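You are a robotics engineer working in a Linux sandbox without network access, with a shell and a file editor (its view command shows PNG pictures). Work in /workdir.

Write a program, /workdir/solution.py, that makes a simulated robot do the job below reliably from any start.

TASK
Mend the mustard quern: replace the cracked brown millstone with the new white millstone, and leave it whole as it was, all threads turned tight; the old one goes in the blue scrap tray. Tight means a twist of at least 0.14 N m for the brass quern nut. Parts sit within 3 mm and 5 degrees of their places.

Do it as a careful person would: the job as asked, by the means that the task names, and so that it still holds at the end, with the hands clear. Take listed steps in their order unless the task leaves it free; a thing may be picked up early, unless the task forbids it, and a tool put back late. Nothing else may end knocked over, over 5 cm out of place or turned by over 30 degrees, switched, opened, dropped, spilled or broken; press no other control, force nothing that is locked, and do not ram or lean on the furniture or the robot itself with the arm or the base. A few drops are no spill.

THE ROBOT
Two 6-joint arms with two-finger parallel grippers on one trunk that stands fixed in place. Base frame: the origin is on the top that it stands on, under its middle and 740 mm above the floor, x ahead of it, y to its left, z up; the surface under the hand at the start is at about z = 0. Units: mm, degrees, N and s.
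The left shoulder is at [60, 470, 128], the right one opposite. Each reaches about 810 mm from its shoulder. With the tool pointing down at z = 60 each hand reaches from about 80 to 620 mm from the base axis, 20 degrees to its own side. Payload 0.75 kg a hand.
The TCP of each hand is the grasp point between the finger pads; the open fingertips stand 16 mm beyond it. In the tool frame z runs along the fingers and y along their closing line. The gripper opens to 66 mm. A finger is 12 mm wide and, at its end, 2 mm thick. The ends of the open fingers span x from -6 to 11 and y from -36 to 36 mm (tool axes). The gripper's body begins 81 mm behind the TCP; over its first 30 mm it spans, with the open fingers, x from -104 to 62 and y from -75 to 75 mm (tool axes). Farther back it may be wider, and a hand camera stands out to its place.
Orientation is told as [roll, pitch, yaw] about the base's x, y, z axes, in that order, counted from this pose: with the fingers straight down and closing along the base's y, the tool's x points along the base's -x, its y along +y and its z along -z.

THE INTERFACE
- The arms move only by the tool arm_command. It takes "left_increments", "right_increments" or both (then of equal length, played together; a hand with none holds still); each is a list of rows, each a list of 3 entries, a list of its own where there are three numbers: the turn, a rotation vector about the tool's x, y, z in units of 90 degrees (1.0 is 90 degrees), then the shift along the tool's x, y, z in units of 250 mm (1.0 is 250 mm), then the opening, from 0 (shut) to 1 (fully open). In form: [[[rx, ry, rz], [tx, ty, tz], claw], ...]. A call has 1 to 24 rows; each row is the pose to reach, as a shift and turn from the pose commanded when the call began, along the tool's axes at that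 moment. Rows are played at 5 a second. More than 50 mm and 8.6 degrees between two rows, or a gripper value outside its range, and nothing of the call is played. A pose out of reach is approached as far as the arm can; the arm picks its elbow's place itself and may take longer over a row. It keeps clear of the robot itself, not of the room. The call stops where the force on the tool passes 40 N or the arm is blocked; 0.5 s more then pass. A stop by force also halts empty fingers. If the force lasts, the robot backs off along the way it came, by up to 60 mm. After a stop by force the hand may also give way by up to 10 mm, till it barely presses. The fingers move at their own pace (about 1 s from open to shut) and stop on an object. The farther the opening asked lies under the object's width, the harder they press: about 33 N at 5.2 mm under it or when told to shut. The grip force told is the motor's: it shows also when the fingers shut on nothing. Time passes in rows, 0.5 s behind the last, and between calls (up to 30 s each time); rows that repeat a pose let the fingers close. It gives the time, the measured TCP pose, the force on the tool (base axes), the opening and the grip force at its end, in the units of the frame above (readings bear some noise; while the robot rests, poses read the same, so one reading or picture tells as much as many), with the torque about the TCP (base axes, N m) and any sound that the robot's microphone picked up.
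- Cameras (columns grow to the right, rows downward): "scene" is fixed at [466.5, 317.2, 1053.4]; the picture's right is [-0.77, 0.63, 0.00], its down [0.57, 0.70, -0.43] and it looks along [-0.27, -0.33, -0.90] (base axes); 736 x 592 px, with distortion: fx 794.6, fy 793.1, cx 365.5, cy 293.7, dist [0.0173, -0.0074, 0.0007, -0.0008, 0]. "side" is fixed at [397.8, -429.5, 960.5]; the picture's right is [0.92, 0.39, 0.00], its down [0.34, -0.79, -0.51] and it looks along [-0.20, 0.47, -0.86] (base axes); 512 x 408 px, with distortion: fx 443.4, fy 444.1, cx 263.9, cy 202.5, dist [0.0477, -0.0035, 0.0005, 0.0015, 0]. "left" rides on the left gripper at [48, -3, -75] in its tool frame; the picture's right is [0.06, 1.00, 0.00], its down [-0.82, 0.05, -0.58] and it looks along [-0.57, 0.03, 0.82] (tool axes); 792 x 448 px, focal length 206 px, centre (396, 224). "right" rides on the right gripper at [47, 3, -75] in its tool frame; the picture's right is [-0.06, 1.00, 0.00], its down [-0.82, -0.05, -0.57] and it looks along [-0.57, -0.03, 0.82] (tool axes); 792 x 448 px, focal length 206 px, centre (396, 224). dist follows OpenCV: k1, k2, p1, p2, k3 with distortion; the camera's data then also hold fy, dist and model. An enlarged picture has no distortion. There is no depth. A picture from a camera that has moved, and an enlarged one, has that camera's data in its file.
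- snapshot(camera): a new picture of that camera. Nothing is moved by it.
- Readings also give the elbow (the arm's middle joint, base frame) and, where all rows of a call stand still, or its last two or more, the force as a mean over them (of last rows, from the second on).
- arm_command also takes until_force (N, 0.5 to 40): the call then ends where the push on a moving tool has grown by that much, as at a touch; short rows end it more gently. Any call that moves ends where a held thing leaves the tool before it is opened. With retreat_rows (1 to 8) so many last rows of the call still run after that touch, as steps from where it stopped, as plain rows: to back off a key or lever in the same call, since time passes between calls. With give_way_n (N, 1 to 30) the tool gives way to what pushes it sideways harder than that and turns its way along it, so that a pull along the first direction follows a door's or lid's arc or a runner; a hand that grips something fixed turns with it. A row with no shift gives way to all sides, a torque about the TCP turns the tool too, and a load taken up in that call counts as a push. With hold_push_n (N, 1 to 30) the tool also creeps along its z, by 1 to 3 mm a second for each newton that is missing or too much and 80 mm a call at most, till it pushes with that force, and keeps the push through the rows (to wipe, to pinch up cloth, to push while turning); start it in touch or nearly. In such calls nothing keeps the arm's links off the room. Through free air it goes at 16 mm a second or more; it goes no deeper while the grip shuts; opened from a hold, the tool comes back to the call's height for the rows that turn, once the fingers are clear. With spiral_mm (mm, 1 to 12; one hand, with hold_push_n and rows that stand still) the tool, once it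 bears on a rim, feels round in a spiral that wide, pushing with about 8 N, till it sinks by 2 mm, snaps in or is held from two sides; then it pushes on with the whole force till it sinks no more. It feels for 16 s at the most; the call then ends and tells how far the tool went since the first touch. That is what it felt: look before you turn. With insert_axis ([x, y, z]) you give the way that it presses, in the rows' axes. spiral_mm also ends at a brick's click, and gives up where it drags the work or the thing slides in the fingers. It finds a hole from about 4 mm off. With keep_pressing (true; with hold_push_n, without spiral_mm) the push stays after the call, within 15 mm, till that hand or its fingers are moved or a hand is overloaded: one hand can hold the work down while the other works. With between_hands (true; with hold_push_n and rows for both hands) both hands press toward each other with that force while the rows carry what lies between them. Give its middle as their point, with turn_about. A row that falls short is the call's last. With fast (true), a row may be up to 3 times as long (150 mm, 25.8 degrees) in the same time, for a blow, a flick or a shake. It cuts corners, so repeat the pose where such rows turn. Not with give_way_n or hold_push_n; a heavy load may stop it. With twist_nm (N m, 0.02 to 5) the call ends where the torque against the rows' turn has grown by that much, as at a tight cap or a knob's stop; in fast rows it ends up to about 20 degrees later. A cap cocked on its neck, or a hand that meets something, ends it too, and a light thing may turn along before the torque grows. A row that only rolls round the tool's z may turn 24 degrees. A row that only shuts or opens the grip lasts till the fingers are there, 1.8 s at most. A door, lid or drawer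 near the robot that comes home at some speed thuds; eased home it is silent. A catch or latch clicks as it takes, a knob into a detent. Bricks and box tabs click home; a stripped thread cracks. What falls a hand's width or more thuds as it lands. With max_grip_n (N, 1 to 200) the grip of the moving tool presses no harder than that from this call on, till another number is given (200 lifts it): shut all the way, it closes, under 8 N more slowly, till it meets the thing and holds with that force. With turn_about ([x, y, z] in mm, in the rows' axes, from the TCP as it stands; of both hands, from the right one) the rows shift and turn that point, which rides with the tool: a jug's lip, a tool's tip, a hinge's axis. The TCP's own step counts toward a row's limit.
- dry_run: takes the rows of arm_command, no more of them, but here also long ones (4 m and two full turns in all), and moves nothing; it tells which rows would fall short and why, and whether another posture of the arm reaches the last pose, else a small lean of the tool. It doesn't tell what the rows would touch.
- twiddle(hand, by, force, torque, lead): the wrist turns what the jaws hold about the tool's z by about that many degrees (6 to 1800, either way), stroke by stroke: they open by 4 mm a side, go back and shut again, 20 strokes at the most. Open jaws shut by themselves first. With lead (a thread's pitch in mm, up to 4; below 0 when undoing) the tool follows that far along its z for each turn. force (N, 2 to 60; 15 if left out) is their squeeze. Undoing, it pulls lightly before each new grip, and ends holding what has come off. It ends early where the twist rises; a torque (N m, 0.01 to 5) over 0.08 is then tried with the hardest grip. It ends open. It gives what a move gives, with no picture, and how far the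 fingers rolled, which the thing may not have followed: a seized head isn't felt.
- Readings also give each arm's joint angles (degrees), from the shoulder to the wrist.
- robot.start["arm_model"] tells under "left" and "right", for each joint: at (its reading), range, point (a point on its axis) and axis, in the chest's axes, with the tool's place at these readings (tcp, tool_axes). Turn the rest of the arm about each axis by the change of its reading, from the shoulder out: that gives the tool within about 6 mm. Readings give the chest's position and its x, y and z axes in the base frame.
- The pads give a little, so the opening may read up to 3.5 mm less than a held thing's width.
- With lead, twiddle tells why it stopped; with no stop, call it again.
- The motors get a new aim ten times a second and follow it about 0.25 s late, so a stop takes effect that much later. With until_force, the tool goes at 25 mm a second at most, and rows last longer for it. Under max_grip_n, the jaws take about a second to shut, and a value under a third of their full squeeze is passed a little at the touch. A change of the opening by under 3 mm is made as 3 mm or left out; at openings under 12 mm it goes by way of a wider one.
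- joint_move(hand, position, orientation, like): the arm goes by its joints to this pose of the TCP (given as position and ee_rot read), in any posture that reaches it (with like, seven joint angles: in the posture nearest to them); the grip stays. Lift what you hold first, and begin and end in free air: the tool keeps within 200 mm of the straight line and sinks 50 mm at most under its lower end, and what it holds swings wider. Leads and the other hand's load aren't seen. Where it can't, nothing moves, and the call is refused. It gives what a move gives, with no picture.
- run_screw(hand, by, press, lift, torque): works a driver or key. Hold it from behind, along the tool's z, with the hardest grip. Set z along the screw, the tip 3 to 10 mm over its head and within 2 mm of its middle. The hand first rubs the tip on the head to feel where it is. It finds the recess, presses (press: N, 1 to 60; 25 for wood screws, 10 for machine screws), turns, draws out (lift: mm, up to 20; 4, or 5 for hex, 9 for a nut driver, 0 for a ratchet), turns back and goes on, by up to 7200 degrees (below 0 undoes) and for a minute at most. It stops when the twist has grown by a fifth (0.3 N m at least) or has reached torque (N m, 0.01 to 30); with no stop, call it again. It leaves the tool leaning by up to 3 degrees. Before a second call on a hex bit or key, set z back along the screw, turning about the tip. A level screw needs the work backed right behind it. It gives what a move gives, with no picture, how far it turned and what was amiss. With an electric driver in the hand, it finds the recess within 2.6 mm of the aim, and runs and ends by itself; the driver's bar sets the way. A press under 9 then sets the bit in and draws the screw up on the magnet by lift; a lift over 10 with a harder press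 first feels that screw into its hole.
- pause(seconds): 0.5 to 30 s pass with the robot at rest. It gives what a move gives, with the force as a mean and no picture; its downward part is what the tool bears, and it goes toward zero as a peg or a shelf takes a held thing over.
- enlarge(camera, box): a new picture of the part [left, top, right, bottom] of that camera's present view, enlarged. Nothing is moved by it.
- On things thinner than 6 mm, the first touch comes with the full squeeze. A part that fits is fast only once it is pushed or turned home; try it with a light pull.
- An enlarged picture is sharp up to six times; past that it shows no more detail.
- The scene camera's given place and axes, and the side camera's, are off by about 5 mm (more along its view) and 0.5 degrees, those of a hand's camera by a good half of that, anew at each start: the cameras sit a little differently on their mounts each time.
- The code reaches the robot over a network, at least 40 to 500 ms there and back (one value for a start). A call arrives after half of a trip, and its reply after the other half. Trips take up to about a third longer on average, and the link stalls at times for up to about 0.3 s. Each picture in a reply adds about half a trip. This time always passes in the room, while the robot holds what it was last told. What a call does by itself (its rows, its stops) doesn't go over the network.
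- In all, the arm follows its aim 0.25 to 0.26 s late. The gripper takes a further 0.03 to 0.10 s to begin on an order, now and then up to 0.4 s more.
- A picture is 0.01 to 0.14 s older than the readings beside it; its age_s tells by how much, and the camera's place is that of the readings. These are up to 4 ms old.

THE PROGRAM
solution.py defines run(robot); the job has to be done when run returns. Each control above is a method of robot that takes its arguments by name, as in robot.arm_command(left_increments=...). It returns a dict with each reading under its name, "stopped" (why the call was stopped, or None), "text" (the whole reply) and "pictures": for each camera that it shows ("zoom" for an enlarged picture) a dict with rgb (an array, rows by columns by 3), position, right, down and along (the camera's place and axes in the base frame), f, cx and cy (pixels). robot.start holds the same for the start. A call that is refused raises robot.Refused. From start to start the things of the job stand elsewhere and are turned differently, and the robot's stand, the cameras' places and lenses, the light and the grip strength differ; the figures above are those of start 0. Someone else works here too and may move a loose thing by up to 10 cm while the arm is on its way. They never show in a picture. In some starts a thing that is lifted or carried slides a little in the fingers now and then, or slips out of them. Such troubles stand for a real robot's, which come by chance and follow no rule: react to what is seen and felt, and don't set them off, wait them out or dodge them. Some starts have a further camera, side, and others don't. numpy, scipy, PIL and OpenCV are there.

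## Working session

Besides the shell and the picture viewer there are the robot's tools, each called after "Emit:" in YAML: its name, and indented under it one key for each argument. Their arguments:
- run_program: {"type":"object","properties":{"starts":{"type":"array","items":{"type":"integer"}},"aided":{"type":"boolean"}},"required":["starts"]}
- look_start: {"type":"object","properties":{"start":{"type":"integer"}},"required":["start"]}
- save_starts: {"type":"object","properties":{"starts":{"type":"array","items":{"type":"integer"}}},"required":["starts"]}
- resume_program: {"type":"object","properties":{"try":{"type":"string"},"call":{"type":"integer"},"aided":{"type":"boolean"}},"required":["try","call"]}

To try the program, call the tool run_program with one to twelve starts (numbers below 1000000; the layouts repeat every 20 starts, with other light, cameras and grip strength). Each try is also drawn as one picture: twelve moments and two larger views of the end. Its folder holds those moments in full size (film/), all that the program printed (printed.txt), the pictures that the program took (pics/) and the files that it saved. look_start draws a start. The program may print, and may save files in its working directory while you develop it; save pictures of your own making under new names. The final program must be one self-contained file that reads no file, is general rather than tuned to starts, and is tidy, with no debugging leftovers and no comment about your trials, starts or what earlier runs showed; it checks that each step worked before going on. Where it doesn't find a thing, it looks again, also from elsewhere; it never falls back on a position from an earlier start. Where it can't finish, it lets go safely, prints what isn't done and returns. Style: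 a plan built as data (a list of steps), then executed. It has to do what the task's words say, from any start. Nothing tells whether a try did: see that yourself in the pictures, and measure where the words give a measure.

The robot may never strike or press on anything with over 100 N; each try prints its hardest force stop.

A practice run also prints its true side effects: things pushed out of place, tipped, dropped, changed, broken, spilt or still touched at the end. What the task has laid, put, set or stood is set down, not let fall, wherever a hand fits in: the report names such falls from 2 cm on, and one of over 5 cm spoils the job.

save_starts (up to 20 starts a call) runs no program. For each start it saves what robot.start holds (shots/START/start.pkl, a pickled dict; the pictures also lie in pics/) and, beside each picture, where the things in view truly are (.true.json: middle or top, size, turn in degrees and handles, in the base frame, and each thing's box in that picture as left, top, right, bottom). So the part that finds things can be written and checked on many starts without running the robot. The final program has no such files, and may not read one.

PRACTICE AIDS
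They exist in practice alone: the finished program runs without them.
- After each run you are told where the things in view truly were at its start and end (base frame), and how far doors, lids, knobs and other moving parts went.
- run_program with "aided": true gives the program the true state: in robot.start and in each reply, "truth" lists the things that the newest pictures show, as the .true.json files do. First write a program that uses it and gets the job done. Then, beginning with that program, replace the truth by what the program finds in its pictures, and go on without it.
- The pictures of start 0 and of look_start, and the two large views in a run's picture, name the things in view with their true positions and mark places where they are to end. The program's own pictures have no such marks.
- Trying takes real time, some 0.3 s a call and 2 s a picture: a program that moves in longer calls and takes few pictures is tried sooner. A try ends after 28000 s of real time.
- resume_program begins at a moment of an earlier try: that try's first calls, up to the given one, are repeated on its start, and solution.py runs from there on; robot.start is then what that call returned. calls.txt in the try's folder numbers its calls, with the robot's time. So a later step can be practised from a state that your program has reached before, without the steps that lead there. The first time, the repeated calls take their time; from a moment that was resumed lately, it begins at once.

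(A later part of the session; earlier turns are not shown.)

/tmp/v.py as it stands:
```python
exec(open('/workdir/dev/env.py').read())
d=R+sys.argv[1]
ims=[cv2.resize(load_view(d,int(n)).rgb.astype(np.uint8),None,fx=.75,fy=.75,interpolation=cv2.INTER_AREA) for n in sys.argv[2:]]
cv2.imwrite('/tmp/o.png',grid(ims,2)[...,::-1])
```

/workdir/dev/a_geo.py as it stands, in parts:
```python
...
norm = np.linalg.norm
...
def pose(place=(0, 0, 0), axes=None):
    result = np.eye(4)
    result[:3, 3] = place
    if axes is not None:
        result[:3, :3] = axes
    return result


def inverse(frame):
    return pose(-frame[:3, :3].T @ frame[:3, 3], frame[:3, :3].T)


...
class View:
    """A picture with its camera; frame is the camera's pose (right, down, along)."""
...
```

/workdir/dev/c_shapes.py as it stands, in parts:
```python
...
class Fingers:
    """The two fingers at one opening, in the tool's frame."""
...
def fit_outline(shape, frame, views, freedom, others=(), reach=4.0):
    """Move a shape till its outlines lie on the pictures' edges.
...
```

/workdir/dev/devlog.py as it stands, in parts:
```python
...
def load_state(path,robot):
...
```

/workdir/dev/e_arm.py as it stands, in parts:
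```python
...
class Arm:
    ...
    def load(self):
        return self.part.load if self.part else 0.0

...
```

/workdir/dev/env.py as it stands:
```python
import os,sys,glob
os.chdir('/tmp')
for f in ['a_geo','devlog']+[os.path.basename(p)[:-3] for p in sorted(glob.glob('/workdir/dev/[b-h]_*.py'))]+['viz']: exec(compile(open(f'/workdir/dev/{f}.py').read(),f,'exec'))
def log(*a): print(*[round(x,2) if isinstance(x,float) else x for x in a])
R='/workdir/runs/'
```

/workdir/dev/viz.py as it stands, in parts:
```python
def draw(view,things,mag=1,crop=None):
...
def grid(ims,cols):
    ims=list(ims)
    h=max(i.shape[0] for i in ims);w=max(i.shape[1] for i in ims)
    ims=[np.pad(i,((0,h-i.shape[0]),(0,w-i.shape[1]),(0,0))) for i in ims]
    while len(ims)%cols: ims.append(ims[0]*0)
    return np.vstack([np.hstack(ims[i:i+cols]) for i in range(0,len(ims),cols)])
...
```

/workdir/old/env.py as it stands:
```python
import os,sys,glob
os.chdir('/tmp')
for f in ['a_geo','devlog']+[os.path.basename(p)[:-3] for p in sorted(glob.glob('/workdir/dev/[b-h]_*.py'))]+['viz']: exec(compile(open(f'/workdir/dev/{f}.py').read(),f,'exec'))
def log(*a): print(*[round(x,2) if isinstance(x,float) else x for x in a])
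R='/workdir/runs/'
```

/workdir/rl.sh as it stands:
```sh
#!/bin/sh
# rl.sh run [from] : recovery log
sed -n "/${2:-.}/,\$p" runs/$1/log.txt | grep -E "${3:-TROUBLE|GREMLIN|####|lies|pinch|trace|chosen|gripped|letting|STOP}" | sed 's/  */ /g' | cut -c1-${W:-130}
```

```bash
cd /workdir; grep -n "COVER = " -A6 dev/c_shapes.py; grep -n "class Fingers" -A45 dev/c_shapes.py; cat dev/viz.py | head -40
```

```text
193:COVER = Turned([(51, 0), (54.5, 0), (54.5, 45), (21, 45), (21, 60.5), (35.3, 75.8), (32.2, 75.8), (17.8, 60.8),
194-                (17.8, 42), (51, 42)],
195-               [(54.5, 0), (54.5, 45), (21, 45), (35.3, 75.8), (32.2, 75.6), (17.8, 60.8)], [(54.5, 0, 45)])
196-NUT = Turned([(4, 0), (13.5, 0), (13.5, 14), (4, 14)], [(13.2, 0.2), (13.6, 13.7), (4.2, 13.7)], [(13.4, 0, 14)], 1.0)
197-
198-
199-@lru_cache(None)
157:class Fingers:
158-    """The two fingers at one opening, in the tool's frame."""
159-
160-    def __init__(self, opening):
161-        self.half = opening / 2
162-
163-    def contains(self, points):
164-        return np.zeros(points.shape[:-1], bool)
165-
166-    def corners(self, side):
167-        """One finger's outline as the hand camera sees it, from the root of its pad round the tip."""
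168-        corners = np.array([[-12.7, 0, -50], [-1.2, 0, 15.5], [8.8, 0, 15.5], [8.8, 2, 15.5], [19.3, 18.4, -30]])
169-        return (corners + Y * self.half) * [1, side, 1]
170-
171-    def filling(self, stroke):
172-        """Points that fill the fingers and what each sweeps as it shuts by a stroke."""
173-        back, across, out = np.mgrid[0:62:4, 0:1:5j, 0:1:4j].reshape(3, -1)
174-        points = np.stack([-3.5 - 0.18 * back + across * (13 + 0.41 * back),
175-                           self.half - stroke + out * (stroke + 2 + 0.36 * back), 16 - back], 1)
176-        return np.vstack([points, points * [1, -1, 1]])
177-
178-    def outlines(self, eye):
179-        return [line(corners[i], corners[i + 1], spacing) for corners in (self.corners(-1), self.corners(1))
180-                for i, spacing in ((0, 2.0), (1, 0.7), (3, 2.0))]
181-
182-    def free_sight(self, view, tool):
183-        """The pixels of a hand camera's picture that the gripper does not cover."""
184-        clear = np.ones(view.rgb.shape[:2], np.uint8)
185-        for side in (-1, 1):
186-            root = np.array([[24, 24, -34], [28, 50, -46], [28, 150, -60], [-100, 150, -80], [-40, 0, -80]])
187-            corners = np.vstack([self.corners(side), (root + Y * self.half) * [1, side, 1]])
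188-            cv2.fillPoly(clear, [view.project(carry(tool, corners)).astype(np.int32)], 0)
189-        return cv2.erode(clear, disc(2 + view.focal[0] / 200)).astype(np.float32)
190-
191-
192-STONE, WHEEL, BASE, TRAY = Stone(), Wheel(), Base(), Tray()
193-COVER = Turned([(51, 0), (54.5, 0), (54.5, 45), (21, 45), (21, 60.5), (35.3, 75.8), (32.2, 75.8), (17.8, 60.8),
194-                (17.8, 42), (51, 42)],
195-               [(54.5, 0), (54.5, 45), (21, 45), (35.3, 75.8), (32.2, 75.6), (17.8, 60.8)], [(54.5, 0, 45)])
196-NUT = Turned([(4, 0), (13.5, 0), (13.5, 14), (4, 14)], [(13.2, 0.2), (13.6, 13.7), (4.2, 13.7)], [(13.4, 0, 14)], 1.0)
197-
198-
199-@lru_cache(None)
200-def filling(shape):
201-    """Points that fill a shape."""
202-    points = np.mgrid[-shape.radius:shape.radius:2, -shape.radius:shape.radius:2, 0.8:shape.height:2].reshape(3, -1).T
def draw(view,things,mag=1,crop=None):
    im=np.ascontiguousarray((255*(np.clip(view.rgb,0,255)/255)**.8).astype(np.uint8)[...,::-1])
    im=cv2.resize(im,None,fx=mag,fy=mag,interpolation=cv2.INTER_CUBIC);allp=[]
    for i,(sh,fr) in enumerate(things):
        p=EdgeProbe(view,sh,fr,[t for j,t in enumerate(things) if j!=i],2)
        if p.count:
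            allp.append(p.pixels)
            for x in p.pixels: cv2.circle(im,tuple(((x+.5)*mag*16-8).astype(int)),16,[(255,255,0),(255,0,255),(0,255,0),(0,0,255)][i%4],-1,cv2.LINE_AA,4)
    if crop and allp:
        a=np.vstack(allp);c=((a.min(0)+a.max(0))/2*mag).astype(int)
        im=np.pad(im,((crop,crop),(crop,crop),(0,0)))[c[1]+crop//2:c[1]+crop//2+crop,c[0]+crop//2:c[0]+crop//2+crop]
    return im
def grid(ims,cols):
    ims=list(ims)
    h=max(i.shape[0] for i in ims);w=max(i.shape[1] for i in ims)
    ims=[np.pad(i,((0,h-i.shape[0]),(0,w-i.shape[1]),(0,0))) for i in ims]
    while len(ims)%cols: ims.append(ims[0]*0)
    return np.vstack([np.hstack(ims[i:i+cols]) for i in range(0,len(ims),cols)])
def refine_dims(shape,data):
    """data: list of (view,frame,others): per outline group solve radial and axial change"""
    G={}
    for v,fr,oth in data:
        p=EdgeProbe(v,shape,fr,oth,3)
        if not p.count: continue
        off,w,near=p.pulls(np.zeros(6),1.2)
        rad=unit((p.points-fr[:3,3])-np.outer((p.points-fr[:3,3])@fr[:3,2],fr[:3,2]))
        J=np.c_[(p.jacobian[:,:3]*rad).sum(1),p.jacobian[:,:3]@fr[:3,2]]
        for g in set(p.group): k=p.group==g;G.setdefault(g,[]).append(np.c_[J[k],off[k],w[k],near[k]])
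    for g in sorted(G):
        A=np.vstack(G[g]);w=np.sqrt(A[:,3]);x=np.linalg.solve((A[:,:2]*w[:,None]).T@(A[:,:2]*w[:,None])+np.eye(2)*.3,(A[:,:2]*w[:,None]).T@(A[:,2]*w))
        print('   ',g,len(A),'dr,dz',x.round(1),'near %.2f w %.2f'%(A[:,4].mean(),A[:,3].mean()))
np.set_printoptions(precision=2,suppress=True,linewidth=200)
def load_view(d,i):
    import pickle
    p=pickle.load(open(f'{d}/view{i:03d}.pkl','rb'));f=p['frame']
    v=View(dict(rgb=cv2.imdecode(p['png'],1),position=f[:3,3],right=f[:3,0],down=f[:3,1],along=f[:3,2],f=p['focal'][0],fy=p['focal'][1],cx=p['centre'][0]+.5,cy=p['centre'][1]+.5,dist=p['dist']))
    v.clear=cv2.imdecode(p['clear'],0).astype(np.float32);return v
```

```bash
cd /workdir; grep -n "^gripped" -B4 runs/058_start327/log.txt | grep -E "view" | head -8; grep TRUTH runs/058_start327/log.txt | grep -o "COV [^|]*" | uniq | head -20; python3 /tmp/v.py 058_start327 55 56 $(grep -n "^gripped 328" -B3 runs/058_start327/log.txt | grep -o "view [0-9]*" | cut -c6-) $(grep -n "^gripped 328" -A5 runs/058_start327/log.txt | grep -o "view [0-9]*" | cut -c6- | head -1); grep "^seat" runs/058_start327/log.txt
```

```text
164-  view 21
209-  view 29
256-  view 38
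311-  view 49
365-  view 56
413-  view 66
462-  view 76
511-  view 86
COV 132,30,73 y90 t0 
COV 131,28,73 y90 t0 
COV 388,168,39 y90 t1 
COV 388,168,38 y90 t0 
COV 389,168,38 y91 t0 
COV 390,167,38 y91 t0 
COV 389,167,38 y91 t0 
COV 390,166,38 y91 t0 
COV 390,167,38 y91 t0 
COV 392,166,38 y91 t0 
COV 391,166,38 y91 t0 
COV 391,166,38 y90 t0 
COV 391,164,38 y91 t0 
COV 391,165,38 y91 t0 
COV 392,165,38 y91 t0 
COV 393,165,38 y91 t0 
COV 393,164,38 y91 t0 
COV 392,164,38 y91 t0 
seat left [-2.8  -3.17  1.9 ] [ 0. -0. -0.] 0.7
seat right [ 2.28  0.17 -1.04] [ 0.  0. -0.] 0.99
seat left [-2.82 -3.2   2.11] [ 0. -0.  0.] 0.69
seat left [-2.44  1.38  1.37] [-0. -0.  0.] 0.66
seat left [-2.83 -3.18  2.02] [ 0. -0. -0.] 0.63
seat left [-2.75 -3.17  1.82] [ 0. -0. -0.] 0.65
seat left [-2.84 -3.17  2.15] [ 0. -0. -0.] 0.69
seat left [-2.8  -3.18  2.06] [ 0. -0. -0.] 0.68
seat left [-2.81 -3.15  1.92] [ 0. -0. -0.] 0.65
seat left [-2.47  1.38  1.5 ] [-0. -0.  0.] 0.61
seat left [-2.84 -3.17  2.12] [ 0. -0. -0.] 0.68
seat left [-2.8  -3.18  2.07] [ 0. -0. -0.] 0.72
seat left [-2.8  -3.16  1.93] [ 0. -0. -0.] 0.65
seat left [-2.47  1.39  1.55] [-0. -0.  0.] 0.61
seat left [-2.84 -3.17  2.11] [ 0. -0. -0.] 0.68
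seat left [-2.79 -3.16  1.91] [ 0. -0. -0.] 0.68
seat left [-2.82 -3.15  1.93] [ 0. -0. -0.] 0.65
seat left [-2.47  1.39  1.52] [-0. -0.  0.] 0.61
seat left [-2.85 -3.16  2.15] [ 0. -0. -0.] 0.7
seat left [-2.79 -3.17  1.94] [ 0. -0. -0.] 0.68
seat left [-2.81 -3.16  1.9 ] [ 0. -0. -0.] 0.65
seat left [-2.46  1.37  1.45] [-0. -0.  0.] 0.63
seat left [-2.79 -3.16  2.05] [ 0. -0. -0.] 0.72
seat left [-2.75 -3.15  1.86] [ 0. -0. -0.] 0.69
seat left [-2.77 -3.14  1.84] [ 0. -0. -0.] 0.66
seat left [-2.42  1.36  1.33] [-0. -0.  0.] 0.66
seat left [-2.84 -3.17  2.14] [ 0. -0. -0.] 0.67
seat left [-2.8  -3.18  2.05] [ 0. -0. -0.] 0.69
seat left [-2.81 -3.16  1.9 ] [ 0. -0. -0.] 0.65
seat left [-2.47  1.38  1.52] [-0. -0.  0.] 0.63
seat left [-2.81 -3.16  2.07] [ 0. -0. -0.] 0.68
seat left [-2.78 -3.18  2.02] [ 0. -0. -0.] 0.69
seat left [-2.78 -3.16  1.87] [ 0. -0. -0.] 0.68
seat left [-2.43  1.36  1.39] [-0. -0.  0.] 0.64
seat left [-2.85 -3.17  2.18] [ 0. -0. -0.] 0.68
seat left [-2.8  -3.18  2.04] [ 0. -0. -0.] 0.69
seat left [-2.82 -3.15  1.92] [ 0. -0. -0.] 0.67
seat left [-2.46  1.38  1.49] [-0. -0.  0.] 0.63
seat left [-2.84 -3.17  2.16] [ 0. -0. -0.] 0.66
seat left [-2.78 -3.17  1.95] [ 0. -0. -0.] 0.67
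seat left [-2.81 -3.16  1.92] [ 0. -0. -0.] 0.67
seat left [-2.46  1.37  1.47] [-0. -0.  0.] 0.63
```

View /tmp/o.png

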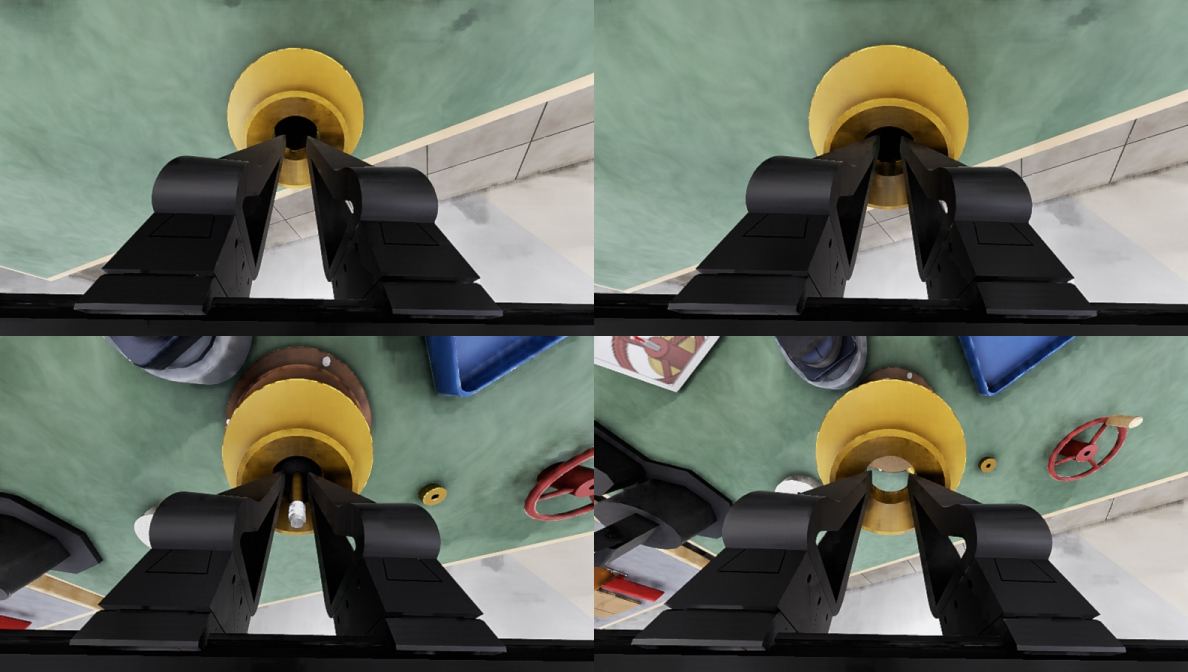

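```bash
cd /workdir; grep -n "def fit_outline" -B62 -A42 dev/c_shapes.py | sed 's/^[0-9]*.//' ; cat runs/058_start327/pics/000_left.json | tr -d ' \n' | cut -c1-500; echo; for f in runs/036_*/log.txt runs/05[038]_*/log.txt; do echo ${f:5:12} $(grep "^seat left" $f | sort -k1,1 | awk '{print $NF, $3,$4,$5,$6}' | sort -n | tail -1| tr -d '[]') / $(grep "^seat right" $f | awk '{print $NF, $3,$4,$5,$6}' | sort -n | tail -1 | tr -d '[]'); done
```

```text
    back = inverse(frame)
    points, eye = carry(back, points), carry(back, eye)
    steps = np.concatenate([np.arange(1.0, 12, 1.0), np.arange(12, 170, 2.0)])
    return shape.contains(points[:, None] + unit(eye - points)[:, None] * steps[:, None]).any(1)


class EdgeProbe:
    """The edge strength of one picture along the normals of a shape's outlines."""

    STEP = 0.5

    def __init__(self, view, shape, frame, others, reach):
        curves = shape.outlines(carry(inverse(frame), view.place))
        points = carry(frame, np.vstack([c[0] for c in curves]))
        tangents = np.vstack([c[1] for c in curves]) @ frame[:3, :3].T
        pixels = view.project(points)
        keep = view.inside(pixels, 4) & (sample(view.clear, pixels) > 0.99)
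        for other, where in [(shape, frame), *others]:
            keep[keep] = ~hidden(points[keep], view.place, other, where)
        self.count = int(keep.sum())
        if not self.count:
            return
        points, pixels = points[keep], pixels[keep]
        self.group = np.concatenate([np.full(len(c[0]), i) for i, c in enumerate(curves)])[keep]  # DEV
        self.points, self.pixels = points, pixels  # DEV
        along = unit(view.project(points + 0.1 * tangents[keep]) - pixels)
        normals = np.stack([-along[:, 1], along[:, 0]], 1)
        self.normals = normals  # DEV
        slopes = np.stack([((view.project(points + 0.1 * axis) - pixels) * normals).sum(1) * 10
                           for axis in (X, Y, Z)], 1)
        self.jacobian = np.hstack([slopes, np.radians(np.cross(points - frame[:3, 3], slopes))])
        self.scale = view.scale_at(points.mean(0))
        span = int((reach * self.scale + 3) / self.STEP)
        self.offsets = np.arange(-span, span + 1) * self.STEP
        spots = pixels[:, None] + normals[:, None] * self.offsets[:, None]
        soft = blur(np.sqrt(view.rgb + 12), 0.8)
        rise = sum(sample(soft, spots + (normals + s * along)[:, None]) - sample(soft, spots - (normals - s * along)[:, None])
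                   for s in (-1.5, 0, 1.5)) / 3
        strength = np.sqrt((rise ** 2).sum(-1) + 2 * ((rise - rise.mean(-1, keepdims=True)) ** 2).sum(-1))
        strength *= view.inside(spots, 3) & (sample(view.clear, spots) > 0.99)
        before, at, after = strength[:, :-2], strength[:, 1:-1], strength[:, 2:]
        self.peaks = self.offsets[1:-1] + self.STEP * peak_offset(before, at, after)
        self.worth = np.where((at > before) & (at >= after) & (at > 0.35), at / (at + 1.5), 0.0)

    def support(self, changes, width):
        """How much edge lies under the outlines for each of several small changes of the pose."""
        table = cv2.dilate(self.worth.astype(np.float32), np.ones((1, 2 * int(width * self.scale) + 1)))
        table = cv2.GaussianBlur(table, (0, 1), max(1.0, width * self.scale))
        columns = np.round((changes @ self.jacobian.T - self.offsets[1]) / self.STEP).astype(int)
        return table[np.arange(self.count), np.clip(columns, 0, table.shape[1] - 1)].sum(1)

    def pulls(self, change, width):
        """For each outline point: the offset of the edge it belongs to, and a weight."""
        sigma = max(width * self.scale, 0.8)
        expected = self.jacobian @ change
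        weights = self.worth ** 2 * np.exp(-0.5 * ((self.peaks - expected[:, None]) / sigma) ** 2)
        best = weights.argmax(1)
        rows = np.arange(self.count)
        near = (np.abs(self.peaks[rows, best] - expected) < 1.5 * sigma) & (self.worth[rows, best] > 0)
        return self.peaks[rows, best], weights[rows, best] / (0.3 + (0.25 * self.scale) ** 2), near


def fit_outline(shape, frame, views, freedom, others=(), reach=4.0):
    """Move a shape till its outlines lie on the pictures' edges.

    freedom: how far each of x, y, z and the turns about them may be off (mm, degrees).
    Returns the frame and the share of its visible outline that lies on an edge.
    """
    freedom, start, share = np.maximum(np.array(freedom, float), 1e-3), frame, 0.0
    for attempt, widths in enumerate(((1.2, 0.9, 0.7), (0.9, 0.7, 0.5, 0.5), (0.5, 0.4, 0.4))):
        probes = [EdgeProbe(view, shape, frame, others, reach + 2 if attempt == 0 else 2.5) for view in views]
        probes = [probe for probe in probes if probe.count >= 15]
        if not probes:
            return start, 0.0
        so_far, change = np.concatenate(gap(start, frame)), np.zeros(6)
        if attempt == 0:
            trials = np.random.default_rng(0).uniform(-1, 1, (3000, 6)) * np.minimum(freedom, reach)
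            trials[0] = 0
            change = trials[np.argmax(sum(probe.support(trials, 0.8) for probe in probes))]
        for width in np.repeat(widths, 3):
            normal, right, hits = np.diag(freedom ** -2), -so_far / freedom ** 2, []
            for probe in probes:
                offsets, weights, near = probe.pulls(change, width)
                normal = normal + probe.jacobian.T @ (probe.jacobian * weights[:, None])
                right = right + probe.jacobian.T @ (offsets * weights)
                hits.append(near)
            change = np.linalg.solve(normal, right)
        frame, share = moved(frame, change[:3], change[3:]), float(np.concatenate(hits).mean())
    return frame, share
{"position":[263.7,170.3,392.4],"right":[-0.0569,0.9983,0.0138],"down":[0.8219,0.039,0.5683],"along":[0.5668,0.0437,-0.8227],"f":206.4,"cx":396.0,"cy":224.0,"age_s":0.015}

036_start13/ 1.0 -0.56 -0.88 -1.61 -0. / 1.0 0.38 1.89 1.17 -0.
036_start18/ 0.92 -1.62 -0.39 -3.01 / 0.95 1.53 1.2 2.51
036_start29/ 0.99 -0.44 -1.71 -2.75 -0. / 0.97 -1.27 0.71 1.76 -0.
036_start35/ 1.0 3.08 -1.35 -2.14 / 0.95 -2.13 -1.2 -0.2
036_start40/ 1.0 1.06 -0.6 -6.08 / 0.97 2.59 0.97 -0.92
036_start41/ 0.91 -1.28 -1.01 -0.64 -0. / 0.92 0.33 -0.4 1.25
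036_start42/ 0.98 -2.24 -1.96 -0.32 -0. / 0.85 0.78 -1.91 -4.46
036_start43/ 0.96 1.1 -3.67 -1.1 / 0.96 3.75 0.63 -4.01
036_start44/ 1.0 1.69 -1.71 -3.52 / 1.0 2.02 2.23 -3.13
036_start46/ 0.92 -4.19 -1.29 2.65 -0. / 1.0 -1.15 2.89 -2.53 -0.
036_start51/ 0.91 2.53 0.49 -4.8 / 0.97 -1.4 -0.21 -1.99 -0.
036_start59/ 0.93 -3.18 -0.69 3.5 / 0.89 0.17 2.8 0.85
050_start300 0.96 -1.02 -0.96 -0.58 -0. / 1.0 -1.57 0.84 3.79
050_start301 0.99 2.92 -0.13 -2.75 / 0.99 -1.76 -0.19 -4.11 -0.
050_start302 1.0 2.07 0.47 -5.3 / 0.94 -2.06 3.63 -2.39 -0.
050_start303 1.0 3.08 0.15 0.1 / 0.92 -3.53 -1.52 5.41 0.
050_start304 0.99 -2.53 -2.01 3.67 -0. / 0.94 -1.95 -1.28 4.79 -0.
050_start305 0.92 -3.53 0.63 4.15 / 1.0 1.74 -0.84 -4.04
050_start306 0.92 -3.73 -0.97 1.08 -0. / 1.0 -0.63 0.77 -2.98 -0.
050_start307 0.99 1.16 -0.89 -1.12 / 1.0 2.6 -0.82 -0.8
050_start308 0.95 5.02 -0.07 -1.41 / 0.96 -1.91 -0.9 -3.51
050_start309 0.96 -2.77 0.93 -0.52 / 0.98 0.7 -0.12 -5.21
050_start310 0.94 -6.34 -1.05 1.1 / 0.98 4.96 -0.22 -4.58
050_start311 0.97 -4.14 -2.7 4.2 / 0.93 -1.58 -0.61 1.04
053_start318 0.96 -1.56 -1.16 0.55 -0. / 0.93 -0.5 0.8 -4.79
053_start320 0.99 -2.57 -0.33 0.2 / 0.95 0.82 -2.36 0.21
058_start324 0.94 -2.57 -0.27 1.76 / 0.99 3.02 2.83 -5.99
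058_start325 0.89 -1.57 0.53 0.12 -0. / 1.0 0.26 -0.07 -1.2
058_start326 0.95 -2.5 1.13 2.37 -0. / 0.93 -8.5 2.12 4.75
058_start327 0.72 -2.8 -3.18 2.07 / 0.99 2.28 0.17 -1.04
058_start328 0.94 -4.69 0.06 3.87 / 0.94 -1.48 -0.93 0.09
058_start329 0.94 1.23 -2.72 -1.38 / 0.97 1.5 -0.01 -2.87
058_start330 0.95 -1.15 1.28 -0.79 -0. / 0.99 0.73 1.03 -0.79
058_start331 0.92 -4.39 -2.27 -4.89 -0. / 0.96 0.08 4.56 1.33 -0.
058_start332 0.94 -2.82 -0.33 3.9 / 1.0 1.76 2.7 0.58 -0.
058_start333 0.98 4.46 -1.24 -7.73 / 1.0 -0.75 -0.09 3.28
058_start334 0.92 -0.06 2.39 0.29 -0. / 0.95 -0.75 -1.16 5.11
058_start335 0.99 0.17 -0.22 -2.41 / 1.0 -1.7 3.63 -1.13
```

```bash
cd /workdir; cat > /tmp/s1.py <<'EOF'
exec(open('/workdir/dev/env.py').read())
import json
def startview(run,side):
    d=json.load(open(f'{R}{run}/pics/000_{side}.json')); d['rgb']=cv2.imread(f'{R}{run}/pics/000_{side}.png')[...,::-1]
    return View(d)
ims=[]
for run,side in (('058_start327','left'),('058_start326','right')):
    shop=load_state(f'{R}{run}/state_1.pkl',None)[0]
    a=[a for a in shop.arms if a.side==side][0]
    v=startview(run,side); v.frame=a.nominal_mount; frame=pose()
    for reach in (7,3): frame,share=fit_outline(Fingers(66),frame,[v],[4,4,5,0,0,0],reach=reach)
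    print(frame[:3,3],share,a.nominal_mount[:3,3])
    ims.append(draw(v,[(Fingers(66),frame),(Fingers(66),pose())],2)[280:896,250:1400])
cv2.imwrite('/tmp/o.png',grid(ims,1))
EOF
python3 /tmp/s1.py
```

```text
[-2.8  -3.17  1.9 ] 0.704225352112676 [ 44.6   -2.99 -70.56]
[-4.6   0.09 -3.9 ] 0.6619718309859155 [ 46.34   3.02 -74.25]
```

View /tmp/o.png

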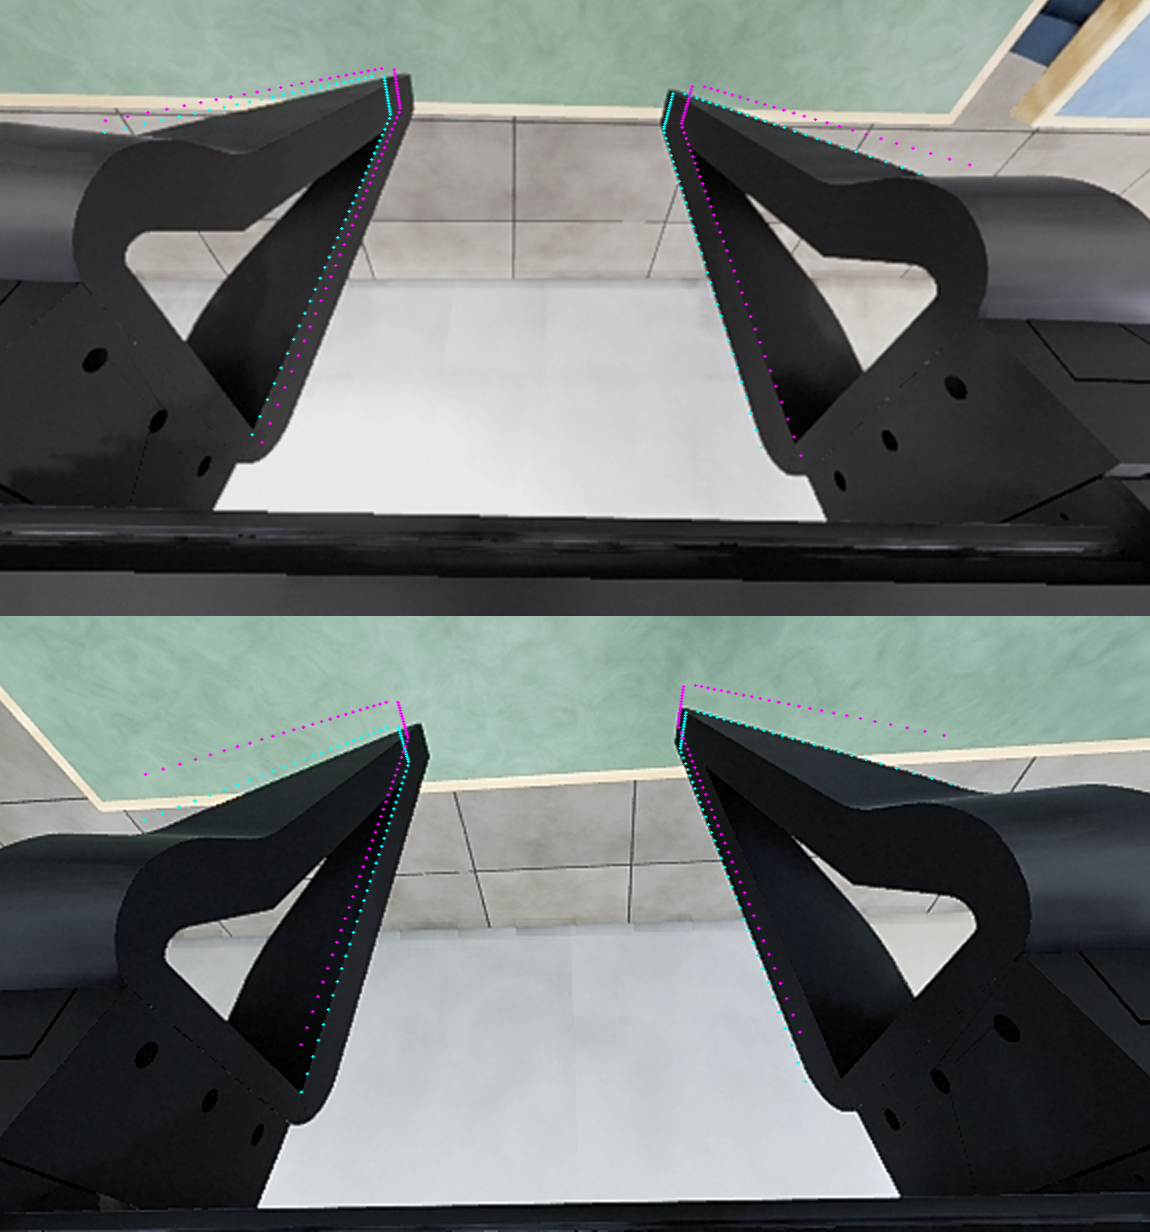

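```bash
cd /workdir; cat > /tmp/s2.py <<'EOF'
exec(open('/workdir/dev/env.py').read())
import json, pickle
from multiprocessing import Pool
def startview(run,side):
    d=json.load(open(f'{R}{run}/pics/000_{side}.json')); d['rgb']=cv2.imread(f'{R}{run}/pics/000_{side}.png')[...,::-1]
    return View(d)
def job(run):
    out=[]
    shop=load_state(f'{R}{run}/state_1.pkl',None)[0]
    for a in shop.arms:
        v=startview(run,a.side); v.frame=a.nominal_mount; F=Fingers(66)
        def fit(frame):
            for reach in (7,3): frame,share=fit_outline(F,frame,[v],[4,4,5,0,0,0],reach=reach)
            return frame,share
        t=time.time()
        f0=fit(pose()); fs=[fit(pose([x,0,z])) for x in (-7,0,7) for z in (-8,0,8)]
        b=max(fs,key=lambda f:f[1]); b2=fit(b[0])
        agree=sum(norm(f[0][:3,3]-b[0][:3,3])<1 for f in fs)
        out.append(f'{run[4:]} {a.side[0]} old {f0[0][:3,3].round(1)} {f0[1]:.2f} best {b[0][:3,3].round(1)} {b[1]:.2f} again {(b2[0]-b[0])[:3,3].round(1)} n{agree} used {(a.nominal_mount@inverse(a.calibration.mount))[:3,3].round(1)} {time.time()-t:.1f}s' if norm(f0[0][:3,3]-b[0][:3,3])>0.7 or b[1]<0.88 else '')
    return out
runs=[p.split('/')[-3] for p in sorted(glob.glob(R+'0[345][0-9]_*/pics/000_left.png')) if os.path.exists(p.replace('pics/000_left.png','state_1.pkl'))]
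print(len(runs))
with Pool(4) as p:
    for o in p.map(job,runs):
        for l in o:
            if l: print(l)
EOF
nproc; python3 /tmp/s2.py
```

```text
2
75
start42 r old [ 0.8 -1.9 -4.5] 0.85 best [ 0.8 -1.9 -4.5] 0.85 again [-0. -0.  0.] n7 used [ 0.8 -1.9 -4.5] 1.6s
start103 l old [-2.1 -0.1 -3.7] 0.63 best [-5.5 -2.2  4.9] 0.85 again [ 0.  0. -0.] n2 used [ 0. -0. -0.] 1.9s
start108 r old [-1.4 -2.9  1.5] 0.84 best [-1.4 -2.9  1.4] 0.84 again [-0. -0.  0.] n6 used [-1.4 -2.9  1.5] 1.7s
start129 l old [-3.6  1.7 -2.2] 0.87 best [-3.6  1.7 -2.3] 0.87 again [-0.  0.  0.] n6 used [-3.6  1.7 -2.3] 1.7s
start132 l old [-2.6  4.4  1.4] 0.83 best [-2.6  4.4  1.4] 0.83 again [ 0. -0. -0.] n9 used [-2.5  4.4  1.2] 1.7s
start134 r old [-2.5 -1.1  1.5] 0.87 best [-2.5 -1.1  1.4] 0.87 again [-0.  -0.   0.1] n7 used [-2.4 -1.   1.3] 1.6s
start140 l old [-3.2  1.4 -4. ] 0.66 best [-7.2 -0.6  5.5] 0.92 again [ 0. -0. -0.] n2 used [-0. -0.  0.] 1.8s
start142 r old [-0.1  0.5  0.8] 0.87 best [-0.1  0.5  0.8] 0.87 again [-0. -0.  0.] n3 used [-0.1  0.5  0.8] 1.8s
start326 r old [-4.6  0.1 -3.9] 0.66 best [-8.5  2.2  4.6] 0.87 again [ 0.  0. -0.] n2 used [ 0. -0. -0.] 1.3s
start327 l old [-2.8 -3.2  1.9] 0.70 best [-6.3 -0.7 11. ] 0.96 again [-0.  0.  0.] n1 used [-2.8 -3.2  1.9] 1.3s
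start332 l old [-2.7 -0.4  3.4] 0.87 best [-2.7 -0.4  3.4] 0.87 again [ 0. -0. -0.] n6 used [-2.8 -0.4  3.6] 1.4s
```

```bash
cd /workdir; grep -n "class Calibration" -A75 dev/d_kin.py | sed 's/^[0-9]*.//'; grep "^seat" runs/058_start326/log.txt | head -8;  sed -n '/#### put the white/,/TROUBLE/p' runs/058_start326/log.txt | grep -vE "view|route|settle" | sed 's/  */ /g' | cut -c1-170 | head -40
```

```text
class Calibration:
    """Where a hand truly is on the table map for given joint readings: a Kalman filter over the
    joints' zero errors, their sag, the hand camera's seat and the map's offset and scale."""

    SPREAD = np.array([1.5, 1, 1, 3, 3, 3, 0.4, 0.4, 0.6, 0.3, 0.3, 0.3, 7, 7, 1, 0.5, 0.4, 0.4, 0.5, 0.5, 0.8])
    NOISE = np.array([0.35, 0.35, 0.35, 0.09, 0.09, 0.09])

    def __init__(self, chain, mount):
        self.chain, self.mount = chain, mount
        self.state, self.covariance = np.zeros(len(self.SPREAD)), np.diag(self.SPREAD ** 2)
        self.rest = np.zeros(3), np.zeros(3)
        self.sightings = 0

    def model(self, angles, load, state):
        levers, errors = self.chain.levers(angles), state[:6].copy()
        errors[1:3] += levers[1:3] * (state[16:18] + load * state[18:20])
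        errors[3:5] += levers[3:5] * load * state[20]
        tool = self.chain.solve(angles + errors)[0]
        tool[:3, 3] = (tool[:3, 3] + state[12:15]) * (1 + state[15] / 100)
        return tool

    def seat(self, state):
        return pose(state[6:9], turn(state[9:12])) @ self.mount

    def tool(self, angles, load):
        return moved(self.model(angles, load, self.state), *self.rest)

    def camera(self, angles, load):
        return self.tool(angles, load) @ self.seat(self.state)

    def angles_for(self, goal, angles, load):
        """The joint readings at which the hand is truly at the goal, or None."""
        return self.chain.invert(goal, angles, lambda trial: self.tool(trial, load))

    def learn(self, angles, load, camera, information):
        """Take in one located picture. A picture that contradicts the others is refused."""
        def misfit(state):
            return np.concatenate(gap(self.model(angles, load, state) @ self.seat(state), camera))

        noise, state = np.linalg.inv(information) + np.diag(self.NOISE ** 2), self.state
        for _ in range(3):
            error = misfit(state)
            slopes = np.stack([(error - misfit(state + step)) * 100 for step in np.eye(len(state)) / 100], 1)
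            news = error + slopes @ (state - self.state)
            weight = np.linalg.inv(slopes @ self.covariance @ slopes.T + noise)
            gain = self.covariance @ slopes.T @ weight
            state = self.state + gain @ news
        self.news = news, news @ weight @ news  # DEV
        if news @ weight @ news > 400:
            return False
        self.state, self.covariance = state, self.covariance - gain @ slopes @ self.covariance
        floor = np.diag(self.NOISE ** 2)
        left = floor @ np.linalg.solve(noise, misfit(state))
        modelled = self.model(angles, load, state)
        seen = moved(modelled @ self.seat(state), left[:3], left[3:]) @ inverse(self.seat(state))
        self.rest = gap(modelled, seen)
        self.sightings += 1
        return True
seat left [-2.48  1.13  2.22] [-0.  0.  0.] 0.92
seat right [-4.6   0.09 -3.9 ] [ 0. -0. -0.] 0.66
seat left [-2.48  1.11  2.25] [-0.  0.  0.] 0.91
seat left [-2.48  1.1   2.26] [-0.  0.  0.] 0.87
seat left [-2.47  1.11  2.25] [-0.  0.  0.] 0.92
seat left [-2.42  1.09  2.09] [-0.  0.  0.] 0.9
seat left [-2.5   1.11  2.34] [-0.  0.  0.] 0.9
seat left [-2.27  0.93  1.5 ] [-0.  0. -0.] 0.88
##### put the white millstone on
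 look right news [ -6.53 -10.34 8.11 -0.53 -0.32 -1.58] 3.6 [198. 0.99 0.39 0.77] rest [-0.01 -0.01 0.02] [ 0. -0. -0.]
 spot white millstone [ 114.62 -197.38 0. ] 0.0 0.94
 examine white millstone [ 117.16 -199.28 0.87] 19.13 0.0 0.96
 look right news [-1.4 -0.7 -0.75 0.07 -0.06 -0.02] 8.44 [183. 1. 0.38 0.72] rest [-0.4 -0.28 -0.24] [ 0.02 -0.01 -0.01]
 spot white millstone [ 115.3 -196.4 0. ] 0.0 0.9
 examine white millstone [ 117.22 -199.1 0.78] 19.2 0.0 0.98
 look right news [-4.8 0.58 -0.23 0.06 0.03 -0.03] 72.51 [183. 0.97 0.3 0.69] rest [-1.94 0.41 0.01] [ 0.03 0.12 -0.01]
 spot white millstone [ 115.42 -197.49 0. ] 0.0 0.94
 examine white millstone [ 117.09 -199.2 0.92] 19.1 0.0 0.97
 look right news [-2.37 -0.49 0.04 0.07 0.04 0.01] 26.62 [152. 0.97 0.32 0.69] rest [-1.37 -0.15 0.17] [0.04 0.05 0. ]
 reach white millstone [ 117.13 -199.2 0.69] 0.98
 reach white millstone [ 117.53 -199.01 0.43] 0.97
gripped 427.6 tool [ 119.23 -198.46 48.3 ] w 26.4 32.9 F [-1.3 -4.4 10.4] [-0.29, -0.02, 0.05] 
 TRUTH NEW 126,-197,21 y79 t0 | COV 306,-40,38 y60 t0 | WHL 327,239,32 y30 t0 | NUT 307,98,7 y-126 t0 | OLD 83,233,25 y30 t0 |
 held 429.6 z 31 true-est [ 9. 2. -1.] tilt 1 1 w 26.4
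 look right news [-1.16 -0.18 0.14 -0.02 -0.03 -0.01] 6.58 [127. 0.98 0.3 0.73] rest [-0.69 0.08 0.06] [-0.02 0. -0. ]
 in hand white millstone [ 1.52 1.16 48.12] [ 0.47 -0.14 0. ] 0.98
 held 435.7 z 146 true-est [29. 4. -2.] tilt 0 1 w 25.7
 look FAILED
 in hand white millstone [ 2.24 1.23 48.24] [-0.28 -0.03 0. ] 0.98
 held 439.2 z 144 true-est [31. 5. -2.] tilt 0 0 w 25.7
 held 440.9 z 142 true-est [30. 5. -2.] tilt 0 0 w 25.7
 held 442.3 z 144 true-est [30. 5. -2.] tilt 0 0 w 25.7
 held 443.9 z 138 true-est [30. 5. -2.] tilt 1 0 w 25.7
 held 445.6 z 143 true-est [30. 4. -2.] tilt 1 0 w 25.7
 held 447.0 z 142 true-est [30. 4. -2.] tilt 1 0 w 25.7
 held 448.4 z 138 true-est [31. 4. -2.] tilt 1 0 w 25.7
over 448.4 tool [126.52 33.63 186.14] w 25.7 32.8 F [ 1.3 9.6 -2.5] [-0.08, -0.04, -0.01] 
 TRUTH NEW 155,36,157 y89 t1 | COV 306,-40,38 y60 t0 | WHL 327,239,32 y30 t0 | NUT 307,98,7 y-126 t0 | OLD 83,233,25 y30 t0 |
 held 450.8 z 138 true-est [30. 4. -2.] tilt 1 1 w 25.7
 look FAILED
 in hand white millstone [ 3.7 1.47 48.07] [-1.13 1.32 0.01] 0.98
lowered 136.0 450.8 tool [127.42 31.83 185.92] w 25.7 32.9 F [1.7 8.4 6.2] [-0.2, 0.24, 0.06] 
 TRUTH NEW 155,35,157 y88 t1 | COV 306,-40,38 y60 t0 | WHL 327,239,32 y30 t0 | NUT 307,98,7 y-126 t0 | OLD 83,233,25 y30 t0 |
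 held 458.0 z 139 true-est [30. 4. -3.] tilt 3 0 w 25.7
 held 460.6 z 138 true-est [30. 3. -3.] tilt 5 1 w 25.7
 look FAILED
 in hand white millstone [ 7.07 1.44 47.6 ] [-4.74 2.56 0.12] 0.94
lowered 136.2 460.6 tool [126.63 30.82 185.97] w 25.7 33.1 F [ 0.1 3. -2.2] [0.15, 0.06, -0.04] 
```

```bash
cd /workdir; for f in runs/036_*/log.txt runs/05[038]_*/log.txt; do echo -n "${f:14:3}:$(grep -c 'look FAILED' $f)/$(grep ' look .* news' $f | sed 's/.*news *\[[^]]*\] *//' | awk '$1>400{n++} $1>m{m=$1} END{printf "%d(%d)", n, m}') "; done; echo; grep -n "def locate" -B2 -A62 dev/b_table.py | sed 's/^[0-9]*.//'; sed -n '/#### put the hand wheel/,/TROUBLE/p' runs/058_start333/log.txt | grep -E "in hand|examine|letting|TRUTH|lowered|knob" | sed 's/  */ /g' | sed 's/NEW.*WHL/WHL/; s/| NUT.*//' | cut -c1-150 | tail -14; ./rl.sh 058_start325 . 'TROUBLE|####|lies|chosen|FAILED'
```

```text
13/:0/0(15) 18/:0/0(8) 29/:0/0(43) 35/:0/0(7) 40/:0/0(40) 41/:0/0(98) 42/:0/0(10) 43/:0/0(7) 44/:0/0(10) 46/:0/0(6) 51/:0/0(10) 59/:0/0(15) 300:0/0(98) 301:0/0(71) 302:0/0(3) 303:0/0(6) 304:0/0(19) 305:0/0(57) 306:0/0(5) 307:0/0(58) 308:0/0(11) 309:0/0(3) 310:0/0(28) 311:0/0(12) 318:0/0(20) 320:0/0(29) 324:0/0(12) 325:0/0(30) 326:20/3(505) 327:0/0(34) 328:0/0(16) 329:0/0(27) 330:0/0(7) 331:0/0(7) 332:0/0(4) 333:0/0(10) 334:0/0(5) 335:0/0(8) 
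        return np.array(found).reshape(-1, 5)

    def locate(self, view, reach):
        """Correct view.frame by the grain. Returns the fit's information matrix, or None."""
        mask, guess, information = table_mask(view, table_colour(view)), view.frame, None
        for _ in range(6):
            grain, trust = self.flatten(view, mask)
            found, keep = self.matches(grain, trust, reach, 20), None
            if len(found) >= 10:
                keep = cv2.findHomography(found[:, :2], found[:, 2:4], cv2.RANSAC,
                                          2.5 if reach > 8 else 1.2, maxIters=20000)[1]
            if keep is None or keep.sum() < 10:
                break
            found = found[keep.ravel() > 0]
            ground = np.zeros((len(found), 1))
            pixels = view.project(np.hstack([found[:, :2] + self.LOW, ground]))
            points = np.hstack([found[:, 2:4] + self.LOW, ground])
            rays = np.hstack([(pixels - view.centre) / view.focal, ground + 1])

            def misfit(change):
                frame = moved(view.frame, change[:3], change[3:])
                along = rays @ frame[:3, :3].T
                hits = frame[:3, 3] - along * (frame[2, 3] / np.minimum(along[:, 2:], -1e-3))
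                return ((hits - points)[:, :2] * (np.minimum(found[:, 4:], 0.8) / 0.6) ** 2).ravel()

            fit = least_squares(misfit, np.zeros(6), loss="soft_l1", f_scale=0.3)
            view.frame = moved(view.frame, fit.x[:3], fit.x[3:])
            travel = np.median(norm(found[:, 2:4] - found[:, :2], axis=1))
            if travel < 1.0 and keep.mean() > 0.5:
                information = fit.jac.T @ fit.jac / (6 * max(np.mean(fit.fun ** 2), 0.01))
                self.bare += trust
                self.last = (len(found), keep.mean(), np.sqrt(np.mean(fit.fun ** 2)), np.median(found[:, 4]))  # DEV
                break
            reach = 20 if reach > 20 else 6
        if information is None:
            view.frame = guess
        return information


def peak_offset(before, at, after):
    """Where a parabola through three neighbouring values peaks."""
    return np.clip(0.5 * (before - after) / np.minimum(before - 2 * at + after, -1e-9), -0.5, 0.5)
 TRUTH WHL 260,313,32 y33 t0 
 in hand hand wheel [-2.54 -0.43 35.24] [-0.6 -0.94 -0. ] 0.93
 in hand hand wheel [-2.32 -0.31 34.86] [-0. 0.88 -0. ] 0.92
 TRUTH WHL 131,31,173 y90 t0 
lowered 127.2 459.6 tool [115.82 32.58 163.2 ] w 27.6 33.7 F [ 0.4 -1.1 -1.7] [0.01, -0.01, 0.02] 
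 TRUTH WHL 131,30,159 y92 t2 
lowered 96.9 463.4 tool [115.53 32.89 132.82] w 27.4 33.0 F [-0.1 0.5 -2.6] [-0.03, -0.04, 0.01] 
 TRUTH WHL 132,30,129 y94 t2 
lowered 89.9 466.1 tool [115.8 33.13 125.81] w 27.4 33.2 F [-0.4 0.3 7.2] [0.29, 0.12, 0.02] 
 TRUTH WHL 132,30,122 y95 t1 
letting go 466.1 tool [115.8 33.13 125.81] w 27.4 33.2 F [-0.4 0.3 7.2] [0.29, 0.12, 0.02] 
 TRUTH WHL 132,30,122 y95 t1 
 examine hand wheel [118.98 34. 90.72] 94.37 0.0 0.93
 knob [ 0.6 -0.9 0. ]
##### look over the table
##### measure the quern
##### unscrew the nut
##### lay the nut aside
 spot chosen [ 300. -100. 0.] 68.32 38.09 1.0 0.0
##### take the hand wheel off
 spot chosen [ 20. 240. 0.] 70.77 43.33 1.0 0.0
##### take the cover off
 spot chosen [320. 40. 0.] 27.39 44.4 0.9387 0.0
##### put the cracked millstone in the scrap tray
##### put the white millstone on
##### put the cover back
 lies cover [340.36 -12.24 -0.17] 0.08 mounted False askew False
##### put the hand wheel back
##### start the nut on its thread
##### turn the nut tight
##### take the hands away
```

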